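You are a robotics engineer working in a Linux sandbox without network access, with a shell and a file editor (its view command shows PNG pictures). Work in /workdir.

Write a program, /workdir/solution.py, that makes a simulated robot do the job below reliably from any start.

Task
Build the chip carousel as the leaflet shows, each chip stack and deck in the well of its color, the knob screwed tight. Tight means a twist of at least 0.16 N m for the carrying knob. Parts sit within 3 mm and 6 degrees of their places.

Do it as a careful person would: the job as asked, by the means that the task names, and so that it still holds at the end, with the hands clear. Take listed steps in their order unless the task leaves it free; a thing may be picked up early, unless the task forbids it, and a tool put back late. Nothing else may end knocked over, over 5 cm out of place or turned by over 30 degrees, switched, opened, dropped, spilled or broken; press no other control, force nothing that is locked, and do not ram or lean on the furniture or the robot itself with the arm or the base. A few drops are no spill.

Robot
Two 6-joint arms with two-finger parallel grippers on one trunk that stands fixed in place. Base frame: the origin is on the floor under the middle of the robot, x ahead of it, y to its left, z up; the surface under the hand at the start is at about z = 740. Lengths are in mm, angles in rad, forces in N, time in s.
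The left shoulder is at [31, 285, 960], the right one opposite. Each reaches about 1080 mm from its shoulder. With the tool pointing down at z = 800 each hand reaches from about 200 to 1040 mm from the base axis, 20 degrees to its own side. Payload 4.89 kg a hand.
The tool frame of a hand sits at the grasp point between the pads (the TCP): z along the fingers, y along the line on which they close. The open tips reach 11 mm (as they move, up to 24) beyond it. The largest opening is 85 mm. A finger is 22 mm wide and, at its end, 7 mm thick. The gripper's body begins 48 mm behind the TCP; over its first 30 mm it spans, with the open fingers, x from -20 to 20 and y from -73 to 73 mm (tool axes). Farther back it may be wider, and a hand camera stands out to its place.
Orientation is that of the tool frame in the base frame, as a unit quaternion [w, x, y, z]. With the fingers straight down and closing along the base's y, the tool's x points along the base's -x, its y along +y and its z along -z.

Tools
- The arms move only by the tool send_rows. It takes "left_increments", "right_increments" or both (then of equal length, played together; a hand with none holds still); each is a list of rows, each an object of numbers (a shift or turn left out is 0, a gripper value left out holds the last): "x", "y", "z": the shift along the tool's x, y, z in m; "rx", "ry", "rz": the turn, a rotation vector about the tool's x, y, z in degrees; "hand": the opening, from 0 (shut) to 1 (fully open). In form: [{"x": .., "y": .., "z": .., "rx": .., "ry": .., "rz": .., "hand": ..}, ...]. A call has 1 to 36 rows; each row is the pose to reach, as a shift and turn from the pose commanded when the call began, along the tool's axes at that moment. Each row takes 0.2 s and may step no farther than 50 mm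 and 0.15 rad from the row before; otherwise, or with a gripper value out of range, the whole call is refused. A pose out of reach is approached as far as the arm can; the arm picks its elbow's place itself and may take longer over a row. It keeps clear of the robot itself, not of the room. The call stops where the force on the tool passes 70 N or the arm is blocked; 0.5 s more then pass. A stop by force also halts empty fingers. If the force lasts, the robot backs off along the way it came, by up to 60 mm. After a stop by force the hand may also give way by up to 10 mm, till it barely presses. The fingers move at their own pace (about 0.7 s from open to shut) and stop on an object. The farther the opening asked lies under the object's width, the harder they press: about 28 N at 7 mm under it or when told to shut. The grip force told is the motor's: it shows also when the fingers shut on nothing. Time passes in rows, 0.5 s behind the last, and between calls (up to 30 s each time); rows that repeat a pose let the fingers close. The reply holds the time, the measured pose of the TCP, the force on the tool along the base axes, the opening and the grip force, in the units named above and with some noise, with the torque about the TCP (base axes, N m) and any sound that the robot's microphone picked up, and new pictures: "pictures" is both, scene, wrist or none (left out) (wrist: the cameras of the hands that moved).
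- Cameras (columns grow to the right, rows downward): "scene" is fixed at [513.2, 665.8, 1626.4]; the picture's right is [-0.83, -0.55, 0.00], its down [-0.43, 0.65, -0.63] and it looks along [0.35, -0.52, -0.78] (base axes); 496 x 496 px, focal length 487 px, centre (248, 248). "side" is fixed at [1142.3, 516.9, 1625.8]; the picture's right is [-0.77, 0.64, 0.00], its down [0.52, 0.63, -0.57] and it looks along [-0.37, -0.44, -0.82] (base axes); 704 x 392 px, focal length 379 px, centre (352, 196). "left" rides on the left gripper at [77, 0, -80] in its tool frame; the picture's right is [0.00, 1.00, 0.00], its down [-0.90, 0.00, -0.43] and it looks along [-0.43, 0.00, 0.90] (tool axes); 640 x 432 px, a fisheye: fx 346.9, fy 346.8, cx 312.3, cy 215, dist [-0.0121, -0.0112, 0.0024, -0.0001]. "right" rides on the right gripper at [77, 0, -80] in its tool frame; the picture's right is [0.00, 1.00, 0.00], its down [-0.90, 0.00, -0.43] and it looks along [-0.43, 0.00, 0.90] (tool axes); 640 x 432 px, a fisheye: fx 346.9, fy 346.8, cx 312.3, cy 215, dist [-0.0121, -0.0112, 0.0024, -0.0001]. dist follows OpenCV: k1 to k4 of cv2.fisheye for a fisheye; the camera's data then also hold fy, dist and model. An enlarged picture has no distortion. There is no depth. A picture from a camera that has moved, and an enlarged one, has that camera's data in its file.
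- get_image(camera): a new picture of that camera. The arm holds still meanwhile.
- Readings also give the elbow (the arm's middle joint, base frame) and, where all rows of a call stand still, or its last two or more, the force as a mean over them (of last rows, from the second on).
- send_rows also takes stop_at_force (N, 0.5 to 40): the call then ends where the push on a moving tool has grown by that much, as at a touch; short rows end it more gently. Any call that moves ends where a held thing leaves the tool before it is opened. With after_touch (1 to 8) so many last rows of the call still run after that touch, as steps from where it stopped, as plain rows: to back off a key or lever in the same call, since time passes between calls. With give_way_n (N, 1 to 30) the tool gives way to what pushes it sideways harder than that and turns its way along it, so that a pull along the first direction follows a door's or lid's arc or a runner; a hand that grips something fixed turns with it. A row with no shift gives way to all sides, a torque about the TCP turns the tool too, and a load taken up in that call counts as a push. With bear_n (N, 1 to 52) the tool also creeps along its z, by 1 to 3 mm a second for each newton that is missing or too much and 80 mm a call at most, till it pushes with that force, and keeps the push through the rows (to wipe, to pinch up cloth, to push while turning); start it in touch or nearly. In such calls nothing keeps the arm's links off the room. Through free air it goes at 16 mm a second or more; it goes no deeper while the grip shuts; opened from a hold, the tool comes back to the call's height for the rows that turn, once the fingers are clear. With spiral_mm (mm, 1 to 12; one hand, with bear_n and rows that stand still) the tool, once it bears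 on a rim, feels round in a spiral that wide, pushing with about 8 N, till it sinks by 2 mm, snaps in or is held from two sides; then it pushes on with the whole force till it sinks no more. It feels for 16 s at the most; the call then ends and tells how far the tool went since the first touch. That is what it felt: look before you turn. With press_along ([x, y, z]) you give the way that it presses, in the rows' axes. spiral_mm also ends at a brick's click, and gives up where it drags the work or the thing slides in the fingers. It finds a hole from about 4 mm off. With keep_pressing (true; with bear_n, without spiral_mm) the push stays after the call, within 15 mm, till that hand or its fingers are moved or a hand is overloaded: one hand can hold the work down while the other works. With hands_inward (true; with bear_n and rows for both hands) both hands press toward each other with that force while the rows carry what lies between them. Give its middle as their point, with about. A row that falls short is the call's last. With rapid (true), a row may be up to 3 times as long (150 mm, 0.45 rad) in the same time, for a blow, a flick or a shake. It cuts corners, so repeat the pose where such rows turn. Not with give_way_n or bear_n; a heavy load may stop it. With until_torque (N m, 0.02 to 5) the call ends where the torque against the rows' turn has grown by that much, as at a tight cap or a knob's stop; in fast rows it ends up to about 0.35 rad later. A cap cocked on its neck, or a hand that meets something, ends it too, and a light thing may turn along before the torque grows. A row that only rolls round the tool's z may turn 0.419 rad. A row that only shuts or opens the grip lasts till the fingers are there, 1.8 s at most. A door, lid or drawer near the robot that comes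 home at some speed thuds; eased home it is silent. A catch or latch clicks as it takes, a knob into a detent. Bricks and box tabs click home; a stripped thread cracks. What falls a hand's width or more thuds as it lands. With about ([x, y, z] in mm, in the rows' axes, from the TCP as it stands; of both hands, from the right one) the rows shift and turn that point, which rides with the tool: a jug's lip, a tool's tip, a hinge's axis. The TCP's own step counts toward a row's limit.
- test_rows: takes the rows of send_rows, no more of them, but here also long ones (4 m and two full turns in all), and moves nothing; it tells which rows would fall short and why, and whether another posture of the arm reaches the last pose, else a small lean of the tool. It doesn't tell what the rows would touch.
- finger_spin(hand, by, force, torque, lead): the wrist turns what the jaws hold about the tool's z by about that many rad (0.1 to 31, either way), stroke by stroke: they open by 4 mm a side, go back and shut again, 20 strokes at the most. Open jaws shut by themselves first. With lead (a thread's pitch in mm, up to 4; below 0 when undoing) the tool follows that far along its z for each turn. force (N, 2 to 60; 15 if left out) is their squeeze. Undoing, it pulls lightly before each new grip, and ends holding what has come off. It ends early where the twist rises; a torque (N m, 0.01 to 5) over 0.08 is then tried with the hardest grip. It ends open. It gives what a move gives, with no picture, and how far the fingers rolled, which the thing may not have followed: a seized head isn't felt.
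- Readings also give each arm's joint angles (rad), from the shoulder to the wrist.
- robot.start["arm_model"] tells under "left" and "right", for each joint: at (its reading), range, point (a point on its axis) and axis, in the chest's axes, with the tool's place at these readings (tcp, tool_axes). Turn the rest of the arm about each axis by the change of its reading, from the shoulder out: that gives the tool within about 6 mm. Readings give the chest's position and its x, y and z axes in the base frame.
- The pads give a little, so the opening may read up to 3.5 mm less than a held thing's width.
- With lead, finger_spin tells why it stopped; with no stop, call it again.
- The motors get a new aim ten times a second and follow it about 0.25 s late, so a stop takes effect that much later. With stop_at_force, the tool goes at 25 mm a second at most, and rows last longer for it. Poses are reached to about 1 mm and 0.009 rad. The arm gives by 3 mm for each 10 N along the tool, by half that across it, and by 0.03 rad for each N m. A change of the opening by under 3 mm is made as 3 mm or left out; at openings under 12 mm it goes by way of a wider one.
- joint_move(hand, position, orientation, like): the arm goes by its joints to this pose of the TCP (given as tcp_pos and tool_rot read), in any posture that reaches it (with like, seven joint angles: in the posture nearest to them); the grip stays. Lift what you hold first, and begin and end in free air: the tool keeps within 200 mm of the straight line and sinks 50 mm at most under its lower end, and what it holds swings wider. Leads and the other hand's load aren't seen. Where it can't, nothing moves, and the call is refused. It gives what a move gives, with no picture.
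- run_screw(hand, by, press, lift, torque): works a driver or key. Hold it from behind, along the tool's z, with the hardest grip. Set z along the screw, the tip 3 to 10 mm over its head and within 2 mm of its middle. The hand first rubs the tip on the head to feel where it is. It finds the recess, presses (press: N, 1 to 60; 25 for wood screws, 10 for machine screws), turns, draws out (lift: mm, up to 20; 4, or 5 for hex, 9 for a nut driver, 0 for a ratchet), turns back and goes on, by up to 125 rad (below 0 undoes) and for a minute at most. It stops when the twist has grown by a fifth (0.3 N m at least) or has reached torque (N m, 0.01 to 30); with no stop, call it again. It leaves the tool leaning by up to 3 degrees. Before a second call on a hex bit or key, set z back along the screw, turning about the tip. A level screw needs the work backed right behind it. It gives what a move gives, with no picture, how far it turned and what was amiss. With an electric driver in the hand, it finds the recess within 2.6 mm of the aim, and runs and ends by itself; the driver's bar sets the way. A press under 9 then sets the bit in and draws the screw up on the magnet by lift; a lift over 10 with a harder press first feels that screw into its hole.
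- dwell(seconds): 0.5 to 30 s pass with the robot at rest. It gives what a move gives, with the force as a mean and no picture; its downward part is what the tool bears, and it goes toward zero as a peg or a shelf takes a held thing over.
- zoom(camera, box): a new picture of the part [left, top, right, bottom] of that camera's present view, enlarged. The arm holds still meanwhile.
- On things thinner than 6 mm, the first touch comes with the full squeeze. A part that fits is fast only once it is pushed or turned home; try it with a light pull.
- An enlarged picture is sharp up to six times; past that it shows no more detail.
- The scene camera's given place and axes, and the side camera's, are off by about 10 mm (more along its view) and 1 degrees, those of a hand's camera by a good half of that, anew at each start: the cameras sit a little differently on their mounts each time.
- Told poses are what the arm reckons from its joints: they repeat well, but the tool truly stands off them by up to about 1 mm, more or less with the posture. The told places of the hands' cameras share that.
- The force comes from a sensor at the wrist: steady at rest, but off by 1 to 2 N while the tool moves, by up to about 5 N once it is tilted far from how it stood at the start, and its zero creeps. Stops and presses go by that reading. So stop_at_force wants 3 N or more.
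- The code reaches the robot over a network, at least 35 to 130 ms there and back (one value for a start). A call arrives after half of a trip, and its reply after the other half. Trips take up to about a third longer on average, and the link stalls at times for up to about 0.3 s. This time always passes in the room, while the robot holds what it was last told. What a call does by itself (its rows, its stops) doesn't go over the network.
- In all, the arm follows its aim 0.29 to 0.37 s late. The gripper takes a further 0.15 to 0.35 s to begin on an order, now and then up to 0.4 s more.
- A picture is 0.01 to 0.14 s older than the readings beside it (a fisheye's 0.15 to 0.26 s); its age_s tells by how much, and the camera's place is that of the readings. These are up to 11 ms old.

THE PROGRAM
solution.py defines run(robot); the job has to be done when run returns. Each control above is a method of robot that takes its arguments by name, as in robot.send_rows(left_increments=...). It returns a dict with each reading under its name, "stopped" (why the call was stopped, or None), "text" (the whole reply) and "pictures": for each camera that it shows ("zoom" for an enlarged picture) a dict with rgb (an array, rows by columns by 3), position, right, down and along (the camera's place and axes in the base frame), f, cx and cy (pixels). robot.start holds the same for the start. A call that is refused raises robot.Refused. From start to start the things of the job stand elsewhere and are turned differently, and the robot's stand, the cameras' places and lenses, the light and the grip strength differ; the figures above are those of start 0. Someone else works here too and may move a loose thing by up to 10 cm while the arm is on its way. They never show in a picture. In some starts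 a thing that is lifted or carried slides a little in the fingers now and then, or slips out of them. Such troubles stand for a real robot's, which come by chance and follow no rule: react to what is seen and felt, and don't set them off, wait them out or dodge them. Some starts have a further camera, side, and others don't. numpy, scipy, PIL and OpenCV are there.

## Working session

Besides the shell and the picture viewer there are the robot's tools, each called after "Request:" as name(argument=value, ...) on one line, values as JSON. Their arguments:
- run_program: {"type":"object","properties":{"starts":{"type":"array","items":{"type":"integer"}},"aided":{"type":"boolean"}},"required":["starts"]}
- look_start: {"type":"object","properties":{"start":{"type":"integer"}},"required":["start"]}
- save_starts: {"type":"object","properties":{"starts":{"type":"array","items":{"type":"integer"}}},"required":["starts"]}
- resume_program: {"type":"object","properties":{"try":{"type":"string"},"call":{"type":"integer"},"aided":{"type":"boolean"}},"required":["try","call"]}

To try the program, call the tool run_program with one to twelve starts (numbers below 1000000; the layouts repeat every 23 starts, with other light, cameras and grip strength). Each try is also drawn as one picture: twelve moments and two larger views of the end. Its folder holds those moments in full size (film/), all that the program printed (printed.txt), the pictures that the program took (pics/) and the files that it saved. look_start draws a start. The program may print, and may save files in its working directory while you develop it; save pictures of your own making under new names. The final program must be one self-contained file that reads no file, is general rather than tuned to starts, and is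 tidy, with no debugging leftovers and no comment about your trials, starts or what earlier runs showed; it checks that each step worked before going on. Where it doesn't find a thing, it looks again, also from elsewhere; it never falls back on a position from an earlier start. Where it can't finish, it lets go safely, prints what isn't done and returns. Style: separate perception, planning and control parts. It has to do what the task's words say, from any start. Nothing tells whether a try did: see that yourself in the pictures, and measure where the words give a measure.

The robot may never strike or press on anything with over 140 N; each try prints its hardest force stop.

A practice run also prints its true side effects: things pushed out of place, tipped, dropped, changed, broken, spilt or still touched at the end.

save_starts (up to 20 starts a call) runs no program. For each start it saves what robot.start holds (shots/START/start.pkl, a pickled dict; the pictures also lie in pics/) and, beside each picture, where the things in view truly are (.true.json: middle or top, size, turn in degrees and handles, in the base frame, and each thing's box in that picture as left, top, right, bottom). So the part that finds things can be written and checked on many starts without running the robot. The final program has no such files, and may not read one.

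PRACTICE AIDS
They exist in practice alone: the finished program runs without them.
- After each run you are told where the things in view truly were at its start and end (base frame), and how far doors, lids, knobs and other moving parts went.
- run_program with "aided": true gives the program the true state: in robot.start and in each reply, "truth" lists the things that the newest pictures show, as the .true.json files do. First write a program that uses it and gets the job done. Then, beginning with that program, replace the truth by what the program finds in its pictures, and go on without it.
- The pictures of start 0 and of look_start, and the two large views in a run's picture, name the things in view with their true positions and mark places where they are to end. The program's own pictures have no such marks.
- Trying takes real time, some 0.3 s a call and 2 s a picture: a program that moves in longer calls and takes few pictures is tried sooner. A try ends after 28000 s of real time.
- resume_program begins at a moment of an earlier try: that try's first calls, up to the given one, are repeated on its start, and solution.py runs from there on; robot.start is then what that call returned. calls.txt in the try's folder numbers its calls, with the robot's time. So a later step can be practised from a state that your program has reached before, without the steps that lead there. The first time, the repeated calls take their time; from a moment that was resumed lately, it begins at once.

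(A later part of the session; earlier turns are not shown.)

```bash
cd /workdir; cat src/a_geometry.py src/b_shapes.py
```

```text
"""Build the chip carousel: ball race, drum, decks, chip stacks, cover and knob, in the leaflet's order.

The file has six parts: geometry, the parts' shapes, perception, planning, control and the job.
Lengths are in mm, angles in rad, forces in N; a pose is a 4 x 4 matrix in the base frame.
"""
import contextlib
import itertools
import math
from dataclasses import dataclass, replace
from functools import cached_property, lru_cache

import cv2
import numpy as np
from scipy.spatial.transform import Rotation

# ======================================================================================================
# Geometry
# ======================================================================================================

TABLE_Z = 740.0
UP = np.array([0.0, 0.0, 1.0])
TOOL_DOWN = np.diag([-1.0, 1.0, -1.0])


def turn(vector):
    """The rotation matrix of a rotation vector (or of an array of them)."""
    return Rotation.from_rotvec(np.reshape(vector, (-1, 3))).as_matrix().reshape(np.shape(vector) + (3,))


def turn_vector(matrix):
    return Rotation.from_matrix(np.reshape(matrix, (-1, 3, 3))).as_rotvec().reshape(np.shape(matrix)[:-1])


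def yawed(angle):
    return turn(np.multiply.outer(angle, UP))


def pose(rotation=np.eye(3), place=(0.0, 0.0, 0.0)):
    rotation, place = np.asarray(rotation, float), np.asarray(place, float)
    result = np.zeros(np.broadcast_shapes(rotation.shape[:-2], place.shape[:-1]) + (4, 4))
    result[..., :3, :3], result[..., :3, 3], result[..., 3, 3] = rotation, place, 1.0
    return result


def inverse(frame):
    return np.linalg.inv(frame)


def shifted(frame, shift):
    """The pose moved along the base axes."""
    return pose(frame[..., :3, :3], frame[..., :3, 3] + shift)


def carry(frame, points):
    """Points given in a frame (or in each of many frames), in the frame's parent."""
    return np.asarray(points, float) @ np.swapaxes(frame[..., :3, :3], -1, -2) + frame[..., None, :3, 3]


def unit(vector):
    return vector / (np.linalg.norm(vector, axis=-1, keepdims=True) + 1e-12)


def dot(a, b):
    return np.sum(a * b, axis=-1)


def aligned(a, b):
    """The least rotation that takes direction a to direction b."""
    axis = np.cross(a, b)
    return turn(unit(axis) * math.atan2(np.linalg.norm(axis), np.dot(a, b)))


def gap_between(a, b):
    """Distance and angle between two poses."""
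    return np.linalg.norm(a[:3, 3] - b[:3, 3]), np.linalg.norm(turn_vector(a[:3, :3].T @ b[:3, :3]))


def ring(count, start=0.0):
    """Unit vectors evenly spread round the z axis."""
    angle = start + np.arange(count) * 2 * np.pi / count
    return np.stack([np.cos(angle), np.sin(angle), np.zeros(count)], axis=-1)


def grid(*axes):
    return np.stack(np.meshgrid(*axes, indexing="ij"), axis=-1).reshape(-1, len(axes))


class Solid:
    """A box, or a cylinder along its own z, given by its middle's pose and its half sizes."""

    def __init__(self, frame, half, is_round):
        self.frame, self.half, self.is_round = frame, np.asarray(half, float), is_round

    def moved(self, frame):
        return Solid(frame @ self.frame, self.half, self.is_round)

    @cached_property
    def bounds(self):
        """The lowest and highest corner of an upright box round the solid."""
        reach = np.abs(self.frame[:3, :3]) @ self.half
        return self.frame[:3, 3] - reach, self.frame[:3, 3] + reach

    def heights(self, frames):
        """The solid's lowest and highest z when it is moved by each of the frames."""
        x, y, z, middle = np.moveaxis((frames @ self.frame)[..., 2, :], -1, 0)
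        flat = np.hypot(x, y) * self.half[0] if self.is_round else np.abs(x) * self.half[0] + np.abs(y) * self.half[1]
        return middle - flat - np.abs(z) * self.half[2], middle + flat + np.abs(z) * self.half[2]

    def local(self, points):
        return (points - self.frame[:3, 3]) @ self.frame[:3, :3]

    def distance(self, points):
        """Signed distance from the surface."""
        p = np.abs(self.local(points))
        if self.is_round:
            excess = [np.hypot(p[..., 0], p[..., 1]) - self.half[0], p[..., 2] - self.half[2]]
        else:
            excess = [p[..., i] - self.half[i] for i in range(3)]
        outside = np.sqrt(sum(np.maximum(e, 0) ** 2 for e in excess))
        return outside + np.minimum(np.maximum.reduce(excess), 0)

    def hides(self, eye, points, grown=0.0):
        """Whether the solid, grown by a margin, cuts the lines from the eye to the points."""
        start, half = self.local(eye), self.half + grown
        way = self.local(points) - start + 1e-9
        near, far = np.zeros(way.shape[:-1]), np.ones(way.shape[:-1])
        for i in [2] if self.is_round else range(3):
            a, b = (-half[i] - start[i]) / way[..., i], (half[i] - start[i]) / way[..., i]
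            near, far = np.maximum(near, np.minimum(a, b)), np.minimum(far, np.maximum(a, b))
        if self.is_round:
            square, middle = dot(way[..., :2], way[..., :2]), -way[..., :2] @ start[:2]
            root = np.sqrt(np.maximum(middle ** 2 - square * (start[:2] @ start[:2] - half[0] ** 2), 0))
            near, far = np.maximum(near, (middle - root) / square), np.minimum(far, (middle + root) / square)
        return near < far

    def skin(self, spacing):
        """Points on the surface."""
        x, y, z = (np.linspace(-h, h, 2 + int(2 * h / spacing)) for h in self.half)
        if self.is_round:
            rim = ring(max(8, int(2 * np.pi * self.half[0] / spacing))) * self.half[0]
            disc = grid(x, y, z[[0, -1]])
            points = np.vstack([rim + h * UP for h in z] + [disc[np.hypot(disc[:, 0], disc[:, 1]) < self.half[0]]])
        else:
            points = grid(x, y, z)
            points = points[(np.abs(points) > self.half - 1e-6).any(axis=1)]
        return carry(self.frame, points)


def cylinder(radius, low, high, at=(0.0, 0.0)):
    return Solid(pose(place=[at[0], at[1], (low + high) / 2]), [radius, radius, (high - low) / 2], True)


def box(low, high):
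    low, high = np.array(low, float), np.array(high, float)
    return Solid(pose(place=(low + high) / 2), np.abs(high - low) / 2, False)


# ======================================================================================================
# Shapes of the parts and of the hand
# ======================================================================================================

LIGHTER, DARKER, ANY = np.full(3, 3 ** -0.5), np.full(3, -3 ** -0.5), np.zeros(3)
WARMER = np.array([0.8, 0.3, -0.52])
X_AXIS, Y_AXIS = np.eye(3)[:2]


def edge_table(points, along, across, contrast=ANY, wall=ANY):
    """Points on an edge, each with the edge's direction, the way across it, and how the colour before the
    edge differs from that behind it. With a wall's normal, a point counts only where that wall faces the camera."""
    return np.stack(np.broadcast_arrays(points, along, across, contrast, wall), axis=1).astype(float)


def circle(radius, z, contrast=ANY, at=(0.0, 0.0), facing=0.0, across=None):
    out = ring(int(np.clip(radius * 2.5, 16, 90)), 0.1)
    return edge_table(out * radius + [at[0], at[1], z], np.cross(UP, out), out if across is None else across,
                      contrast, out * facing)


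def line(a, b, across, contrast=ANY, spacing=6.0):
    a, b = np.array(a, float), np.array(b, float)
    count = max(8, int(np.linalg.norm(b - a) / spacing))
    return edge_table(a + np.outer((np.arange(count) + 1) / (count + 1), b - a), unit(b - a), across, contrast)


def rectangle(half_x, half_y, z, contrast=ANY, at=(0.0, 0.0)):
    corners = np.array([[1, 1, 0], [-1, 1, 0], [-1, -1, 0], [1, -1, 0]]) * [half_x, half_y, 0] + [at[0], at[1], z]
    return np.vstack([line(a, b, np.cross(unit(b - a), UP), contrast)
                      for a, b in zip(corners, np.roll(corners, -1, axis=0))])


def printed(half_across, half_up, normal, contrast):
    """A rectangle printed on an upright face of a deck, which counts where that face is turned to the camera."""
    normal = np.array(normal, float)
    axes = np.stack([np.cross(UP, normal), UP, normal])
    table = rectangle(half_across, half_up, np.abs(normal) @ DECK_HALF, contrast)
    table[:, :3], table[:, 4] = table[:, :3] @ axes, normal
    return table


@dataclass
class Patch:
    """Points on a surface, with its normals, that should show a tone ("own": the part's colour) or lack it."""
    tone: str
    points: np.ndarray
    normals: np.ndarray
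    wanted: bool = True


def disc(tone, radii, z, count=10, wanted=True, at=(0.0, 0.0), normal=UP):
    points = np.vstack([ring(count, i) * r + [at[0], at[1], z] for i, r in enumerate(radii)])
    return Patch(tone, points, normal + 0 * points, wanted)


def band(tone, radius, heights, count=10, wanted=True):
    normals = np.vstack([ring(count, i) for i, _ in enumerate(heights)])
    return Patch(tone, normals * radius + np.outer(np.repeat(heights, count), UP), normals, wanted)


@dataclass
class Grip:
    """A place to hold a part: the point between the pads, the closing axis (None: any way round), the width,
    and how far the tips reach past the point. The tips stay above the floor, a height on the upright part."""
    point: tuple
    axis: object
    width: float
    depth: float
    floor: float = -np.inf


class Shape:
    """A kind of thing: solids for contact and hiding, edges and barrels (radius, low, high) to fit, patches
    to search for, the attitudes in which it rests (upright first) and the grips that it offers."""

    def __init__(self, solids, edges, patches, barrels=(), rests=(), grips=(), is_round=True, period=np.pi):
        self.solids, self.edges, self.patches, self.barrels = solids, np.vstack(edges), patches, barrels
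        self.grips, self.is_round, self.period = grips, is_round, period
        self.skin = np.vstack([s.skin(9.0) for s in solids])
        self.middle = (self.skin.min(axis=0) + self.skin.max(axis=0)) / 2
        self.radius = np.linalg.norm(self.skin - self.middle, axis=1).max()
        self.rests = np.array([pose(r, -self.bottom(pose(r)) * UP) for r in [np.eye(3), *rests]])

    def bottom(self, frames):
        return np.min([solid.heights(frames)[0] for solid in self.solids], axis=0)

    def top(self, frames):
        return np.max([solid.heights(frames)[1] for solid in self.solids], axis=0)

    def edges_seen_from(self, eye):
        """The table of edge points that the shape itself doesn't hide from an eye given in its frame."""
        tables = [self.edges[dot(self.edges[:, 4], eye - self.edges[:, 0]) >= 0]]
        for radius, low, high in self.barrels:
            away = math.hypot(eye[0], eye[1])
            for sign in (-1, 1) if away > 1.5 * radius else ():
                out = yawed(math.atan2(eye[1], eye[0]) + sign * math.acos(radius / away))[:, 0]
                tables.append(line(out * radius + low * UP, out * radius + high * UP, out, ANY, 2.5))
        return self.unhidden(np.vstack(tables), eye)

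    def unhidden(self, table, eye):
        for solid in self.solids:
            table = table[~solid.hides(eye, table[:, 0] + 1.5 * unit(eye - table[:, 0]), -0.7)]
        return table


SPINDLE_TOP, KNOB_SEAT, FOOT_TOP, RACE_HEIGHT, TUBE_TOP, COVER_HEIGHT = 156.0, 145.5, 18.0, 10.0, 100.0, 16.0
WELL_RIM, WELL_FLOOR = 34.0, 6.0
WELLS = dict(zip(("white", "red", "blue", "green", "yellow", "black"), ring(6)[:, :2] * 73.9))
SLOTS = {"blue": np.array([0.0, 29.0]), "red": np.array([0.0, -29.0])}
DECK_HALF = np.array([29.2, 9.1, 45.6])
ON_SIDE, ON_FACE, OVERTURNED = turn(Y_AXIS * np.pi / 2), turn(X_AXIS * np.pi / 2), turn(Y_AXIS * np.pi)

FOOT = Shape(
    solids=[cylinder(90, 0, 11), cylinder(55, 0, FOOT_TOP - 1), cylinder(5, 0, 144), cylinder(4, 0, SPINDLE_TOP)],
    edges=[circle(89.4, 11, DARKER, facing=-1), circle(89.7, 0, DARKER, facing=1)],
    barrels=[(5, 45, 142), (4, 145, 153)],
    patches=[disc("black", (50, 70), 15), disc("black", (83,), 11, 20), disc("plain", (99,), 5, 20)])
RACE = Shape(
    solids=[cylinder(27, 0, RACE_HEIGHT)],
    edges=[circle(26.92, RACE_HEIGHT), circle(26.92, 0, facing=1), circle(5.7, RACE_HEIGHT, DARKER, facing=1)],
    barrels=[(26.92, -1, RACE_HEIGHT + 1)],
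    patches=[disc("light", (13, 18), 10), disc("light", (23,), 10, 16), disc("light", (33,), 10, 16, wanted=False),
             disc("light", (1.5,), 10, 3, wanted=False)],
    grips=[Grip((0, 0, 5), None, 54, 11, floor=1.5)])
DRUM = Shape(
    solids=[cylinder(99, 0, WELL_FLOOR), cylinder(11, 0, TUBE_TOP)]
    + [cylinder(24.5, 0, WELL_RIM, at) for at in WELLS.values()]
    + [box([-33.4, y - 13.5, 0], [33.4, y + 13.5, WELL_RIM]) for _, y in SLOTS.values()],
    edges=[circle(98.8, WELL_FLOOR, DARKER, facing=-1), circle(98.8, 0, DARKER, facing=1),
           circle(11.1, TUBE_TOP), circle(5.5, TUBE_TOP - 0.8, DARKER)]
    + [circle(r, WELL_RIM, contrast, at) for at in WELLS.values() for r, contrast in ((24.45, ANY), (22, DARKER))]
    + [rectangle(33.4, 13.5, WELL_RIM, LIGHTER, at) for at in SLOTS.values()],
    barrels=[(11, 45, 98)],
    patches=[disc("brown", (30, 60), 20), disc("brown", (91,), 6, 24), disc("brown", (112,), 10, 24, wanted=False)],
    grips=[Grip((0, 0, 85), None, 22, 15)], is_round=False, period=0.01)
DECK = Shape(
    solids=[box(-DECK_HALF, DECK_HALF)],
    edges=[rectangle(*DECK_HALF[:2], s * DECK_HALF[2]) for s in (-1, 1)]
    + [line(c - DECK_HALF * UP, c + DECK_HALF * UP, c) for c in grid([-1, 1], [-1, 1], [0]) * DECK_HALF]
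    + [edge for s in (-1, 1) for edge in (printed(24.7, 40.75, s * Y_AXIS, LIGHTER), printed(19.8, 34.4, s * Y_AXIS, DARKER),
                                          printed(4.0, 36.75, s * X_AXIS, LIGHTER))],
    patches=[Patch("own", grid(np.linspace(-26, 26, 5), [-9, 9], np.linspace(-42, 42, 5)),
                   grid(np.zeros(5), [-1, 1], np.zeros(5))),
             Patch("own", np.vstack([grid([-29, 29], [-5, 5], np.linspace(-42, 42, 5)),
                                     grid(np.linspace(-26, 26, 5), [-5, 5], [-45, 45])]),
                   np.vstack([grid([-1, 1], [0, 0], np.zeros(5)), grid(np.zeros(5), [0, 0], [-1, 1])])),
             Patch("own", grid([-36, 36], [-14, 14], [-52, 0, 52]), np.zeros((12, 3)), wanted=False)],
    rests=[ON_FACE, ON_SIDE],
    grips=[Grip((0, 0, z), axis, width, 14) for z in (31, 0) for axis, width in ((X_AXIS, 58.6), (Y_AXIS, 18))],
    is_round=False)
STACK = Shape(
    solids=[cylinder(19.5, -41.5, 41.5)],
    edges=[edge for s in (-1, 1) for edge in (circle(19.9, s * 41.5), circle(11.8, s * 41.5, DARKER),
                                              circle(19.9, s * 38.3, DARKER, facing=1, across=s * UP),
                                              circle(19.95, s * 18.0, LIGHTER, facing=1, across=s * UP))],
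    barrels=[(19.92, -41, 41)],
    patches=[band("paper", 19.5, (-14, -8, 8, 14)), band("own", 19.5, (22, 28, 35)),
             band("own", 19.5, (-22, -28, -35)), band("own", 19.5, (-14, 14), wanted=False)],
    rests=[ON_SIDE],
    grips=[Grip((0, 0, 26), None, 39, 14), Grip((0, 0, 10), None, 39, 11), Grip((0, 0, 0), None, 39, 11),
           Grip((0, 0, -10), None, 39, 11)])
COVER = Shape(
    solids=[cylinder(60, 0, 4), cylinder(16, 0, COVER_HEIGHT)],
    edges=[circle(59.8, 4, DARKER, facing=-1), circle(59.8, 0, DARKER, facing=1),
           circle(53.1, 4, WARMER), circle(49.75, 4, -WARMER), circle(16, COVER_HEIGHT)],
    patches=[disc("black", (22, 42), 4), disc("black", (51.4,), 4, 16, wanted=False), disc("dark", (54,), 4, 16),
             disc("dark", (68,), 2, 16, wanted=False)],
    grips=[Grip((0, 0, 10), None, 32, 11, floor=5.5)])
KNOB = Shape(
    solids=[cylinder(16, 0, 21), cylinder(12, 0, 26)],
    edges=[circle(15.2, 22.1, facing=-1), circle(16, 19.5, facing=1), circle(16, 0), circle(5, 0), circle(4, 0.6)],
    barrels=[(16, 1, 19)],
    patches=[disc("gold", (6, 12), 23, normal=ANY), band("gold", 15, (4, 14)),
             disc("gold", (25,), 13, wanted=False, normal=ANY)],
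    rests=[ON_SIDE, OVERTURNED],
    grips=[Grip((0, 0, 14), None, 32, 11, floor=3.0), Grip((0, 0, 13), None, 32, 4)], period=2 * np.pi)


def leaflet_shape():
    """The leaflet's board, which leans back from its lower edge; it is known by its darkest drawings."""
    sheet = pose(turn(X_AXIS * math.radians(57.5)))

    def patch(wanted, *spots):
        points = np.vstack([ring(8) * r + [x, y, 0] for x, y, r in spots])
        return Patch("dark", carry(sheet, points), sheet[:3, 2] + 0 * points, wanted)

    return Shape(solids=[box([-212, 4, -6], [212, 316, 0]).moved(sheet), box([-212, 90, 0], [212, 200, 130])],
                 edges=[circle(34, 0, DARKER, (100, 47)) @ sheet[:3, :3].T], is_round=False, period=np.pi / 3,
                 patches=[patch(True, (100, 47, 14), (100, 47, 30)), patch(True, (-100, 48, 12), (-100, 48, 27)),
                          patch(True, (-152, 208, 16), (-80, 197, 8), (-15, 197, 8), (50, 222, 20)),
                          patch(False, (100, 47, 45)), patch(False, (-100, 48, 47)),
                          patch(False, (-170, 50, 20), (0, 45, 25), (170, 50, 20), (150, 135, 30))])


LEAFLET = leaflet_shape()
LEAFLET.rests = pose(yawed(-2 * np.pi / 3))[None]


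class Assembly(Shape):
    """The carousel as built so far: its members' shapes, each with its pose on the foot. It is sought by the
    patches of its topmost large member."""

    def __init__(self, members):
        self.members = members
        base, seat = next(member for member in members[::-1] if member[0] in (FOOT, DRUM, COVER))
        super().__init__([solid.moved(at) for shape, at in members for solid in shape.solids], [base.edges],
                         [Patch(p.tone, carry(seat, p.points), p.normals, p.wanted) for p in base.patches],
                         is_round=base is FOOT, period=DRUM.period)

    def edges_seen_from(self, eye):
        tables = []
        for shape, at in self.members:
            table = shape.edges_seen_from(carry(inverse(at), [eye])[0])
            table[:, [0, 1, 2, 4]] = table[:, [0, 1, 2, 4]] @ at[:3, :3].T
            table[:, 0] += at[:3, 3]
            tables.append(table)
        return self.unhidden(np.vstack(tables), eye)


CAMERA_MOUNT = pose(turn([0, -math.radians(25.5), 0]) @ yawed(np.pi / 2), [77.0, 0.0, -80.0])
FULL_OPENING = 85.0


def tip_reach(opening):
    """How far the finger tips reach beyond the TCP; they swing forward as they shut."""
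    return math.sqrt(57.15 ** 2 - (opening / 2 - 5.2) ** 2) - 32.5


def inner_links(opening):
    """The two links that slant from the palm to the fingers, in the tool frame."""
    ends = np.array([[[0, s * 12.7, -77.5], [0, s * (opening / 2 + 7.5), tip_reach(opening) - 45]] for s in (-1, 1)])
    return [Solid(pose(aligned(UP, b - a), (a + b) / 2), [19.5, 6.0, 28.6], False) for a, b in ends]


def finger_solids(opening):
    """The fingers with their links and the palm, in the tool frame."""
    tip, face = tip_reach(opening), opening / 2
    solids = [box([-20, -45, -100], [20, 45, -47]), *inner_links(opening)]
    for s in (-1, 1):
        solids += [box([-11, s * face, tip - 38], [11, s * (face + 7), tip]),
                   box([-9, s * face, tip - 38], [9, s * (face + 13), tip - 6]),
                   box([-15, s * face, tip - 58], [15, s * (face + 32), tip - 37]),
                   box([-18, s * 5, -95], [18, s * (62 + 0.13 * opening), tip - 56])]
    return solids


@lru_cache(None)
def hand_points(opening):
    """Points on the hand's surface in the tool frame, each with a radius of allowance as its fourth value."""
    fingers = finger_solids(opening)
    body = [box([-58, -15, -125], [-32, 15, -82]), box([62, -12, -119], [97, 12, -84]), box([35, -12, -150], [75, 12, -110])]
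    rows = [(0, 0, z, radius) for z, radius in ((-115, 44), (-140, 44), (-165, 44), (-190, 48), (-215, 50))]
    for solid in fingers + body:
        is_finger = solid.half[0] < 12 and solid in fingers
        points = solid.skin(8.0 if is_finger else 15.0)
        outside = np.min([other.distance(points) for other in fingers], axis=0) > -1
        rows += [(*point, 0.0 if is_finger else 2.0) for point in points[outside]]
    return np.array(rows)


class Part:
    """One thing on the table. Its pose is None while it isn't known; last_at then tells where it was last."""

    def __init__(self, name, shape, colour=None):
        self.name, self.shape, self.colour = name, shape, colour
        self.frame = self.last_at = None
        self.is_inspected = self.was_sought = False
        self.setbacks = []  # the transfers that went wrong

    def lose(self):
        self.last_at, self.frame, self.is_inspected = self.middle, None, False

    @property
    def outline(self):
        return carry(self.frame, self.shape.skin[::max(1, len(self.shape.skin) // 60)])

    @property
    def solids(self):
        return [] if self.frame is None else [solid.moved(self.frame) for solid in self.shape.solids]

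    @property
    def middle(self):
        return carry(self.frame, [self.shape.middle])[0]

    def tone_of(self, patch):
        return self.colour if patch.tone == "own" else patch.tone


class Scene:
    """What is known of the things on the table. The loose parts are listed in the leaflet's order."""

    def __init__(self):
        self.leaflet, self.carousel = Part("leaflet", LEAFLET), Part("carousel", Assembly([(FOOT, pose())]))
        self.loose = [Part("ball race", RACE), Part("drum", DRUM),
                      *(Part(f"{colour} deck", DECK, colour) for colour in SLOTS),
                      *(Part(f"{colour} stack", STACK, colour) for colour in WELLS),
                      Part("cover", COVER), Part("knob", KNOB)]
        self.fence_in()

    @property
    def parts(self):
        return [self.leaflet, self.carousel, *self.loose]

    @property
    def step(self):
        """The loose parts of the leaflet's next step; those come first that the filled carousel would hem in most."""
        def distance(part):
            return np.inf if part.frame is None or self.carousel.frame is None else gap_between(part.frame, self.carousel.frame)[0]

        return sorted((part for part in self.loose if part.shape is self.loose[0].shape), key=distance)

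    def is_over_carousel(self, point):
        middle, radius = (self.carousel.last_at, 210) if self.carousel.frame is None else (self.carousel.middle, 110)
        return middle is not None and np.linalg.norm((point - middle)[:2]) < radius

    def under_drum(self):
        """The loose parts that the drum's rim would meet on its way down."""
        sweep = cylinder(104, FOOT_TOP + 6, SPINDLE_TOP).moved(self.carousel.frame)
        return [part for part in self.loose if part.shape is not DRUM and part.frame is not None
                and sweep.distance(carry(part.frame, part.shape.skin)).min() < 0]

    def solids(self, *but):
        return [solid for part in self.parts if part not in but for solid in part.solids]

    def fence_in(self):
        """Bar the robot's own stand, and the room beyond the outermost things, where walls may be."""
        known = np.array([part.middle for part in self.parts if part.frame is not None] + [[850, 430, 0], [850, -430, 0]])
        far, left, right = known[:, 0].max() + 110, known[:, 1].max() + 300, known[:, 1].min() - 300
        self.fence = [box([-200, -600, 0], [220, 600, 1200]), box([far, -2000, 0], [2000, 2000, 2000]),
                      box([-2000, left, 0], [2000, 2000, 2000]), box([-2000, -2000, 0], [2000, right, 2000])]

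    def obstacles(self, *but):
        """What the arms keep clear of. A carousel that is lost from sight may be anywhere round its last place."""
        is_lost = self.carousel.frame is None and self.carousel.last_at is not None
        unsure = [cylinder(200, TABLE_Z, TABLE_Z + SPINDLE_TOP, self.carousel.last_at)] if is_lost else []
        return self.solids(*but) + self.fence + unsure

    def join(self, part, seat):
        """Make a part a member of the carousel, whose heading is that of the drum once it has one."""
        if part.shape is DRUM:
            heading = math.atan2(part.frame[1, 0], part.frame[0, 0])
            self.carousel.frame = pose(yawed(heading), [*part.frame[:2, 3], TABLE_Z])
        self.loose.remove(part)
        self.carousel.shape = Assembly([*self.carousel.shape.members, (part.shape, seat)])
```

```bash
cd /workdir; cat src/c1_fit.py src/c2_find.py
```

```text
# ======================================================================================================
# Perception
# ======================================================================================================

class Mount:
    """Where a hand's camera truly sits in the tool frame."""

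    def __init__(self):
        self.frame = CAMERA_MOUNT


class View:
    """A hand camera's picture together with the tool's pose and the fingers' opening at that time."""

    def __init__(self, picture, tcp, opening, mount):
        axes = np.array([picture["right"], picture["down"], picture["along"]]).T
        self.tool = pose(Rotation.from_matrix(axes @ CAMERA_MOUNT[:3, :3].T).as_matrix(), tcp)
        self.mount, self.opening, self.rgb = mount, opening, picture["rgb"]
        self.focus = np.array([picture["f"], picture.get("fy", picture["f"])])
        self.centre = np.array([picture["cx"], picture["cy"]]) - 0.5
        self.bend = picture["dist"] if picture.get("model") == "fisheye" else None
        self.size = np.array(self.rgb.shape[1::-1])
        self.tone = cv2.GaussianBlur(np.sqrt(self.rgb.astype(np.float32)), (0, 0), 0.9)
        self.fingers = [solid.moved(self.tool) for solid in finger_solids(opening)]

    @property
    def camera(self):
        return self.tool @ self.mount.frame

    @property
    def eye(self):
        return self.camera[:3, 3]

    def pixels_of(self, local):
        """Pixels of points given in the camera's frame."""
        if self.bend is None:
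            scale = 1 / np.maximum(local[..., 2], 1e-3)
        else:
            off = np.hypot(local[..., 0], local[..., 1]) + 1e-9
            angle = np.arctan2(off, local[..., 2])
            scale = angle * np.polyval([*self.bend[::-1], 1.0], angle ** 2) / off
        return self.centre + self.focus * local[..., :2] * scale[..., None]

    def project(self, points):
        camera = self.camera
        return self.pixels_of((points - camera[:3, 3]) @ camera[:3, :3])

    def shows(self, points, blockers=(), border=3.0):
        """Whether the points lie in the picture with neither the fingers nor the blockers in the way."""
        pixels, eye = self.project(points), self.eye
        seen = ((pixels > border) & (pixels < self.size - 1 - border)).all(axis=-1)
        near = points + 2.0 * unit(eye - points)
        for solid in [*self.fingers, *blockers]:
            seen &= ~solid.hides(eye, near, 0.7)
        return seen


def sample(image, pixels):
    """The image's values at the pixels, interpolated."""
    flat = pixels.reshape(-1, 2).astype(np.float32)
    padded = np.resize(flat, (len(flat) // 512 + 1, 512, 2))
    values = cv2.remap(image, padded, None, cv2.INTER_LINEAR, borderMode=cv2.BORDER_REPLICATE)
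    return values.reshape(-1, *image.shape[2:])[:len(flat)].reshape(pixels.shape[:-1] + image.shape[2:])


def nudge(change):
    """The pose change of a shift and a rotation vector (or of many)."""
    return pose(turn(change[..., 3:]), change[..., :3])


class EdgeScan:
    """Brightness and colour steps in one view, along short lines across the edges of a posed shape."""

    STEP = 0.5

    def __init__(self, view, shape, frame, reach, blockers=()):
        eye = carry(inverse(frame), [view.eye])[0]
        table = shape.edges_seen_from(eye)
        table = table[view.shows(carry(frame, table[:, 0]), blockers)]
        self.lengths = np.linalg.norm(np.cross(table[:, 1], unit(eye - table[:, 0])), axis=1)  # as foreshortened
        self.view, self.points = view, table[:, 0]
        world = carry(frame, self.points)
        self.pixels = view.project(world)
        along, across = (view.project(world + 0.3 * unit(table[:, i]) @ frame[:3, :3].T) - self.pixels for i in (1, 2))
        along = unit(along)
        self.normal = along[:, ::-1] * [-1, 1]
        self.normal *= np.where(dot(self.normal, across) < 0, -1, 1)[:, None]
        self.mm = np.linalg.norm(world - view.eye, axis=1) / view.focus[0]
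        if not len(table):
            self.offsets, self.strength, self.peaks = np.zeros(3), np.zeros((0, 3)), np.zeros((0, 3))
            return
        count = int((reach / np.median(self.mm) + 2) / self.STEP)
        offsets = np.arange(-count - 1, count + 2) * self.STEP
        lines = self.pixels[:, None] + offsets[:, None] * self.normal[:, None]
        tone = sum(sample(view.tone, lines + k * along[:, None]) for k in (-2.4, -0.8, 0.8, 2.4)) / 4
        steps, contrast = tone[:, :-2] - tone[:, 2:], table[:, 3]
        self.strength = np.where(contrast.any(axis=1)[:, None], np.maximum(dot(steps, contrast[:, None]), 0),
                                 np.linalg.norm(steps, axis=-1)).astype(np.float32)
        self.offsets = offsets[1:-1]
        is_peak = self.strength >= cv2.dilate(self.strength, np.ones((1, 5), np.uint8))
        is_peak[:, [0, -1]] = False
        self.peaks = is_peak * self.strength ** 2 / (self.strength ** 2 + 0.25 ** 2)

    def motion(self, frames, mount=None):
        """How far the edges move across themselves, in pixels, if the shape has other poses."""
        camera = self.view.camera if mount is None else self.view.tool @ mount
        return dot(self.view.pixels_of(carry(inverse(camera) @ frames, self.points)) - self.pixels, self.normal)

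    def votes(self, motions, blur):
        """For each row of motions, the sum of edge evidence within about blur (mm) of the moved edges."""
        if not len(self.points):
            return np.zeros(len(motions))
        width = blur / np.median(self.mm) / self.STEP + 1
        near = np.zeros_like(self.peaks)
        for k in range(-int(2 * width), int(2 * width) + 1):
            near = np.maximum(near, np.roll(self.peaks, k, axis=1) * math.exp(-0.5 * (k / width) ** 2))
        near -= near.mean(axis=1, keepdims=True)
        index = np.clip(np.rint((motions - self.offsets[0]) / self.STEP), 0, len(self.offsets) - 1).astype(int)
        return near[np.arange(len(near)), index].sum(axis=-1)

    def match(self, window):
        """Take for each line the clearest step near the expected place: its offset (pixels) and its weight."""
        rows = np.arange(len(self.points))
        nearness = np.exp(-0.5 * (self.offsets * self.mm[:, None] / (window + 0.7 * self.mm[:, None])) ** 2)
        best = np.clip((self.peaks * self.strength ** 0.25 * nearness).argmax(axis=1), 1, len(self.offsets) - 2)
        before, at, after = (self.strength[rows, best + k] for k in (-1, 0, 1))
        self.found = self.offsets[best] + self.STEP * np.clip(0.5 * (before - after) / (before - 2 * at + after - 1e-9), -1, 1)
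        self.weight = self.peaks[rows, best]
        return self


class Freedom:
    """How a pose is expected to differ from a guess: spreads of the shift and the turn about given axes."""

    def __init__(self, guess, axes, spread):
        self.guess, self.axes, self.spread = guess, axes, np.asarray(spread, float)

    def frames(self, amounts):
        """The poses that lie so many spreads from the guess."""
        return self.axes @ nudge(amounts * self.spread) @ inverse(self.axes) @ self.guess


def on_table(shape, guess, shift, twist=0.08, height=0.4):
    """The freedom of a part that rests on a level surface."""
    upright = shape.is_round and abs(guess[2, 2]) > 0.9
    guess = shifted(guess, (TABLE_Z - shape.bottom(guess)) * UP)
    return Freedom(guess, pose(place=carry(guess, [shape.middle])[0]), [shift, shift, height, 0, 0, 0 if upright else twist])


def in_hand(tool, guess, shift):
    """The freedom of a part between the pads: it may have slid along them and swung about the closing axis."""
    return Freedom(guess, tool, [shift, 0.7, shift, 0.003 * shift, 0.02 * shift, 0.008 * shift])


def adjust(scans, freedom, amounts, tolerance, mount=None):
    """Robust least squares of matched edges over a part's pose and, if a freedom is given, a camera's mount."""
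    def errors(x):
        mounts = None if mount is None else mount.frames(x[..., 6:])
        return np.concatenate([(s.motion(freedom.frames(x[..., :6]), mounts) - s.found) * s.mm for s in scans], axis=-1)

    trust = np.concatenate([s.weight / (0.1 + 0.3 * s.mm) ** 2 * min(1.0, 40 / max(len(s.mm), 1)) for s in scans])
    probes = np.vstack([np.zeros(len(amounts)), 0.01 * np.eye(len(amounts))])
    for _ in range(4):
        values = errors(amounts + probes)
        slopes = (values[1:] - values[0]) / 0.01
        weighted = slopes * trust / (1 + (values[0] / tolerance) ** 2) ** 2
        amounts = amounts - np.linalg.solve(weighted @ slopes.T + np.eye(len(amounts)), weighted @ values[0] + amounts)
    return amounts


def fit_pose(views, shape, freedom, blockers=()):
    """The pose that lays the shape's edges on those in the views, the share of its edges that is borne out,
    and the number of edge points in sight."""
    amounts, draws = np.zeros(6), np.random.default_rng(0).normal(size=(2500, 6))
    draws[0] = 0
    extent = np.linalg.norm(freedom.spread * [1, 1, 1, shape.radius, shape.radius, shape.radius]) / 1.5

    def scan(reach):
        return [EdgeScan(v, shape, freedom.frames(amounts), reach, blockers) for v in views]

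    for scale in [s for s in (1.0, 0.3, 0.1) if s * extent > 0.6]:
        scans, votes = scan(2.5 * scale * extent + 1), 0
        for s in scans:
            slopes = s.motion(freedom.frames(amounts + 0.01 * np.eye(6))) / 0.01
            votes = votes + s.votes(scale * draws @ slopes, 0.15 * scale * extent + 0.1)
        amounts = amounts + scale * draws[np.argmax(votes)]
    for window in (1.2, 0.7, 0.4):
        scans = [s.match(window) for s in scan(2.5 * window)]
        amounts = adjust(scans, freedom, amounts, window)
    frame = freedom.frames(amounts)
    close = np.concatenate([s.weight * (np.abs(s.motion(frame) - s.found) < 0.7 + 0.35 / s.mm) for s in scans])
    lengths = np.concatenate([s.lengths for s in scans])
    return frame, close @ lengths / max(lengths.sum(), 1), len(close)


def fit_mount(views, shape, guess, blockers=()):
    """Set the mount of the views' camera from pictures of one part taken from all round; returns the part's pose."""
    mount = views[0].mount
    scans = [EdgeScan(v, shape, fit_pose([v], shape, on_table(shape, guess, 6, height=4), blockers)[0], 2, blockers)
             .match(0.6) for v in views]
    seat = Freedom(CAMERA_MOUNT, CAMERA_MOUNT, [6, 6, 6, 0.012, 0.012, 0.012])
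    freedom, amounts = on_table(shape, guess, 10, height=1.0), np.zeros(12)
    for window in (30, 3, 1.0, 0.6, 0.4):
        amounts = adjust(scans, freedom, amounts, window, seat)
        mount.frame = seat.frames(amounts[6:])
        if window < 3:
            scans = [EdgeScan(v, shape, freedom.frames(amounts[:6]), 2, blockers).match(window) for v in views]
    return freedom.frames(amounts[:6])


# A tone is a range of brightness, redness and blueness, each as a log ratio to the table round about.
TONES = {
    "red": ((-0.8, 0.14, -0.08), (1.0, 2.0, 0.4)),
    "blue": ((-0.7, -0.6, 0.19), (1.0, -0.05, 1.0)),
    "green": ((-0.9, -1.0, -0.35), (0.5, -0.09, 0.08)),
    "yellow": ((-0.5, -0.06, -1.5), (1.0, 0.12, -0.12)),
    "white": ((-0.3, -0.1, 0.07), (1.0, 0.04, 0.22)),
    "black": ((-3.0, -0.08, -0.05), (-0.28, 0.08, 0.2)),
    "gold": ((-0.7, 0.09, -1.5), (0.6, 0.35, -0.3)),
    "brown": ((-3.0, 0.12, -0.5), (-0.35, 0.7, 0.05)),
    "light": ((0.12, -0.06, -0.03), (1.0, 0.04, 0.1)),
    "paper": ((0.0, -0.06, -0.06), (1.0, 0.06, 0.08)),
    "plain": ((-0.3, -0.05, -0.05), (0.15, 0.05, 0.05)),
    "dark": ((-3.0, -2.0, -2.0), (-0.4, 2.0, 2.0)),
}
# The way in which each well's colour differs from the drum's wood, in redness and blueness.
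WELL_HUES = {"white": (-0.4, 0.3), "red": (1.0, 0.1), "blue": (-0.4, 1.0), "green": (-1.0, -0.2),
             "yellow": (0.0, -1.0), "black": (0.0, 0.0)}
WORK_AREA = np.array([[330.0, -600.0], [1200.0, 780.0]])


def tints(view):
    """Brightness, redness and blueness of each pixel, against the bare table near it."""
    def split(log):
        return np.stack([log.max(axis=-1), log[..., 0] - log[..., 1], log[..., 2] - log[..., 1]], axis=-1)

    rgb = cv2.GaussianBlur(view.rgb.astype(np.float32), (0, 0), 0.8)
    spots = grid(np.arange(450, 1000, 12.0), np.arange(-450, 650, 12.0), [TABLE_Z])
    spots = spots[view.shows(spots)]
    shown = sample(rgb, view.project(spots)) if len(spots) > 50 else rgb[::8, ::8].reshape(-1, 3)
    log = np.log(rgb / np.percentile(shown, 60, axis=0).astype(np.float32) + 0.08) - math.log(1.08)
    log = np.where(rgb > 247, log.max(axis=-1, keepdims=True), log)  # a clipped channel is brighter than it reads
    small, table = cv2.resize(log, None, fx=0.125, fy=0.125, interpolation=cv2.INTER_AREA), 0.0
    for limit, width in ((0.45, 8), (0.2, 5), (0.12, 4)):
        bare = (np.abs(split(small - table)) < [limit, 0.05, 0.06]).all(axis=-1).astype(np.float32)
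        table = (cv2.GaussianBlur(small * bare[..., None], (0, 0), width)
                 / (cv2.GaussianBlur(bare, (0, 0), width)[..., None] + 1e-3))
    return split(log - cv2.resize(np.maximum(table, -0.25), tuple(view.size)))


class ToneMap:
    """Where a view shows each tone, and which of its pixels count: not the fingers', nor those of masked solids."""

    def __init__(self, view, masked=()):
        self.view, values = view, tints(view)
        self.shows = {name: cv2.GaussianBlur(cv2.inRange(values, *span).astype(np.float32) / 255, (0, 0), 1.3)
                      for name, span in TONES.items()}
        self.shows.update(redness=values[..., 1], blueness=values[..., 2])
        self.counts = np.pad(np.ones(view.size[::-1] - 4, np.uint8), 2)
        self.mask([*view.fingers, *masked])

    def mask(self, solids):
        for solid in solids:
            local = carry(inverse(self.view.camera), solid.skin(max(solid.half) / 3))
            if (local[:, 2] > 5).any():
                outline = cv2.convexHull(np.rint(self.view.pixels_of(local[local[:, 2] > 5])).astype(np.int32))
                cv2.fillConvexPoly(self.counts, outline, 0)

    def lookup(self, points):
        """The points' pixels as flat indices, and how much each counts."""
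        u, v = np.moveaxis(np.clip(self.view.project(points) + 0.5, 0, self.view.size - 1).astype(np.int32), -1, 0)
        way = (self.view.eye - points).astype(np.float32)
        return v * int(self.view.size[0]) + u, self.counts[v, u] * np.minimum(350.0 ** 2 / dot(way, way), 1.5)


def tone_share(maps, tone, points):
    """How much the views, taken together, show a tone at each point."""
    seen = [(m.shows[tone], *m.lookup(points)) for m in maps]
    return sum(image.take(at) * weight for image, at, weight in seen) / (sum(s[2] for s in seen) + 0.1)


class Overhead:
    """The views' tones laid onto level planes, so that a part can be tried at all spots of an area at once."""

    def __init__(self, maps, part, area):
        self.maps, self.part, self.cell = maps, part, float(np.clip(part.shape.radius / 8, 4, 8))
        self.margin = int(max(np.linalg.norm(p.points, axis=1).max() for p in part.shape.patches) / self.cell) + 2
        self.counts = ((area[1] - area[0]) / self.cell).astype(int) + 1
        axes = [low + self.cell * np.arange(-self.margin, n + self.margin) for low, n in zip(area[0], self.counts)]
        self.plane = grid(*axes, [TABLE_Z]).reshape(len(axes[0]), -1, 3)
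        self.spots = self.window(self.plane, 0, 0).reshape(-1, 3)
        self.ways = [unit(m.view.eye - self.plane - 30 * UP).astype(np.float32) for m in maps]
        self.levels, self.layers = {}, {}

    def window(self, layer, x, y):
        return layer[self.margin + x:, self.margin + y:][:self.counts[0], :self.counts[1]]

    def layer(self, tone, z, normal):
        """Weighted hits of a tone, and the weights, for a surface with that normal all over a level plane."""
        if z not in self.levels:
            self.levels[z] = [m.lookup(self.plane + z * self.cell * UP) for m in self.maps]
        if (tone, z, normal) not in self.layers:
            hits = weights = 0
            for tones, way, (at, weight) in zip(self.maps, self.ways, self.levels[z]):
                if any(normal):
                    weight = weight * np.clip(way @ (3 * unit(np.float32(normal))) - 0.5, 0, 1)
                hits, weights = hits + weight * tones.shows[tone].take(at), weights + weight
            self.layers[tone, z, normal] = np.stack([hits, weights], axis=-1)
        return self.layers[tone, z, normal]

    def likeness(self, attitude):
        """From 0 to 1 at each spot: how well the views agree with the part's patches, the part so posed there."""
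        logs = []
        for patch in self.part.shape.patches:
            cells = np.rint(carry(attitude, patch.points) / self.cell).astype(int)
            normals = np.rint(1.2 * patch.normals @ attitude[:3, :3].T).astype(int)
            sums = sum(self.window(self.layer(self.part.tone_of(patch), z, tuple(normal)), x, y)
                       for (x, y, z), normal in zip(cells, normals) if normal[2] >= 0) / len(cells)
            hits = sums[..., 0] if patch.wanted else sums[..., 1] - sums[..., 0]
            logs.append(np.log(np.maximum(hits, 0) / (sums[..., 1] + 0.03) + 0.01))
        return np.exp(np.mean(logs, axis=0)).ravel()


def turned_rests(shape, coarseness=1):
    """The resting attitudes, each turned to all the headings that look different."""
    step = coarseness * math.radians(np.clip(900 / shape.radius, 5, 15))
    return [pose(yawed(yaw)) @ rest for rest in shape.rests for yaw in
            ([0.0] if shape.is_round and abs(rest[2, 2]) > 0.99 else np.arange(0, shape.period, step))]


def search(maps, part, attitudes, solids, area=WORK_AREA):
    """The likeliest poses of a part in an area, best first, each with its likeness; none lies in the solids."""
    overhead, shape, found = Overhead(maps, part, area), part.shape, []
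    core = np.vstack([shape.middle, (shape.middle + 3 * shape.skin[::len(shape.skin) // 12]) / 4])
    scores = np.array([overhead.likeness(attitude) for attitude in attitudes])
    axes = np.array(attitudes)[:, :3, 2]
    for _ in range(150):
        attitude, spot = np.unravel_index(scores.argmax(), scores.shape)
        frame, score = shifted(attitudes[attitude], overhead.spots[spot]), scores[attitude, spot]
        if len(found) == 4 or score < 0.3:
            break
        is_free = all(solid.distance(carry(frame, core)).min() > -2 for solid in solids)
        found += [(frame, score)] * is_free
        near = np.linalg.norm(overhead.spots - overhead.spots[spot], axis=1) < (25 if is_free else 10)
        scores[np.ix_(axes @ axes[attitude] > 0.8, near)] = 0
    return found


def turned_by_colour(maps, frame):
    """The drum's pose, turned so that its wells' colours lie where the views show them."""
    frames = frame @ pose(yawed(np.radians(np.arange(0, 360, 3))))
    scores = 0
    for colour, at in WELLS.items():
        points = carry(frames, np.vstack([ring(8) * r + [*at, z] for r, z in ((6, 20), (14, 30))]))
        hues = [tone_share(maps, hue, points).mean(axis=1) for hue in ("redness", "blueness")]
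        scores += np.dot(WELL_HUES[colour], hues)
    return frames[scores.argmax()]


def label_lead(view, frame):
    """Above 0 where a stack's label reads upright in its frame: of the two lines, the upper is the longer."""
    eye = carry(inverse(frame), [view.eye])[0]
    around = ring(240, math.atan2(eye[1], eye[0]) - np.pi / 3)[:80] * 19.95
    points = carry(frame, np.vstack([around + z * UP for z in (2, 3, 4, 5, 6, -2, -3, -4, -5, -6, 11, -11)]))
    if not view.shows(points).all():
        return 0.0
    tone = sample(view.tone, view.project(points)).sum(axis=-1).reshape(12, 80)
    ink = np.maximum(0.97 - tone[:10] / tone[10:].min(axis=0), 0).reshape(2, 5, 80).mean(axis=1)
    upper, lower = sum(np.roll(ink, k, axis=1) for k in range(22)).min(axis=1) / (22 * ink.mean() + 1e-6)
    return upper - lower


def identify(maps, part, solids, area=WORK_AREA):
    """The part's pose in an area where both its tones and its edges bear it out, or None."""
    shape, best, best_merit = part.shape, None, 0.0
    found = search(maps, part, turned_rests(shape), solids, area)
    for frame, score in [f for f in found if f[1] > max(0.55, 0.8 * found[0][1])]:
        for seat in [at for member, at in getattr(shape, "members", [(shape, pose())]) if member is DRUM]:
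            frame = turned_by_colour(maps, frame @ seat) @ inverse(seat)
        points = carry(frame, shape.skin[::len(shape.skin) // 20])
        views = sorted((m.view for m in maps),
                       key=lambda v: -v.shows(points, solids).mean() / np.linalg.norm(v.eye - points[0]))[:2]
        frame, support, count = fit_pose(views, shape, on_table(shape, frame, 4, min(0.12, 8 / shape.radius)), solids)
        merit = score * support * (1.15 if frame[2, 2] > 0.9 and shape is KNOB else 1.0)
        if support > 0.25 and count > 20 and merit > best_merit:
            best, best_merit = frame, merit
    return best


def identify_all(views, scene):
    """Set the poses of all parts anew from what the views show; the plainest come first and explain the rest."""
    maps, order = [ToneMap(view) for view in views], [DRUM, scene.carousel.shape, LEAFLET, COVER, DECK, STACK, RACE, KNOB]
    for part in scene.parts:
        part.frame = None
    for part in sorted(scene.parts, key=lambda part: order.index(part.shape)):
        part.frame = identify(maps, part, scene.solids(part))
        for tones in maps if part is scene.leaflet else ():
            tones.mask(part.solids)
    scene.fence_in()


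def best_fit(fits):
    """Of fits in the order of their likelihood, the first, unless a later one is clearly better borne out."""
    best = fits[0]
    for fit in fits[1:]:
        if fit[2] > 0.6 * fits[0][2] and fit[1] > best[1] + 0.06:
            best = fit
    return best


def fit_resting(view, shape, guess, shift, blockers, any_attitude=False):
    """Fit a part on the table to a close-up: near the guess, else farther off, else lying another way."""
    def fit(frame, shift):
        return fit_pose([view], shape, on_table(shape, frame, shift, min(0.025, 1.5 / shape.radius) * shift), blockers)

    middle = carry(guess, [shape.middle])[0]
    rests = turned_rests(shape, 2) if any_attitude and len(shape.rests) > 1 else []
    others = [guess] + [shifted(rest, middle - carry(rest, [shape.middle])[0]) for rest in rests]
    return best_fit([fit(guess, shift)] + [fit(fit(frame, 9.0)[0], 1.5) for frame in others])


def fit_held(view, shape, hold):
    """Fit a part between the fingers to a close-up: as it was held, else after a slide."""
    def fit(frame, shift):
        return fit_pose([view], shape, in_hand(view.tool, frame, shift))

    guess = view.tool @ hold
    slides = [fit(shifted(guess, -drop * UP), shift)[0] for drop, shift in ((4, 2.5), (8, 2.5), (4, 5.0), (4, 12.0))]
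    return best_fit([fit(guess, 1.5)] + [fit(frame, 1.0) for frame in slides])


def fit_seated(view, shape, guess, blockers):
    """Fit a part that should sit at a place on the carousel, which may have been dragged a little."""
    def fit(frame, shift):
        spread = [shift, shift, 1.0, 0.02, 0.02, 0.04 * (shape is DRUM)]
        return fit_pose([view], shape, Freedom(frame, pose(place=carry(frame, [shape.middle])[0]), spread), blockers)

    return best_fit([fit(guess, 1.5), fit(fit(guess, 4.0)[0], 1.0)])


def is_gone(view, part, blockers):
    """Whether a picture shows well the place of a part, but not the part."""
    way = view.eye - part.middle
    if np.linalg.norm(way) > 400 or unit(way)[2] < 0.45 or view.shows(part.outline, blockers).mean() < 0.8:
        return False
    return fit_pose([view], part.shape, on_table(part.shape, part.frame, 3.0), blockers)[1] < 0.3
```

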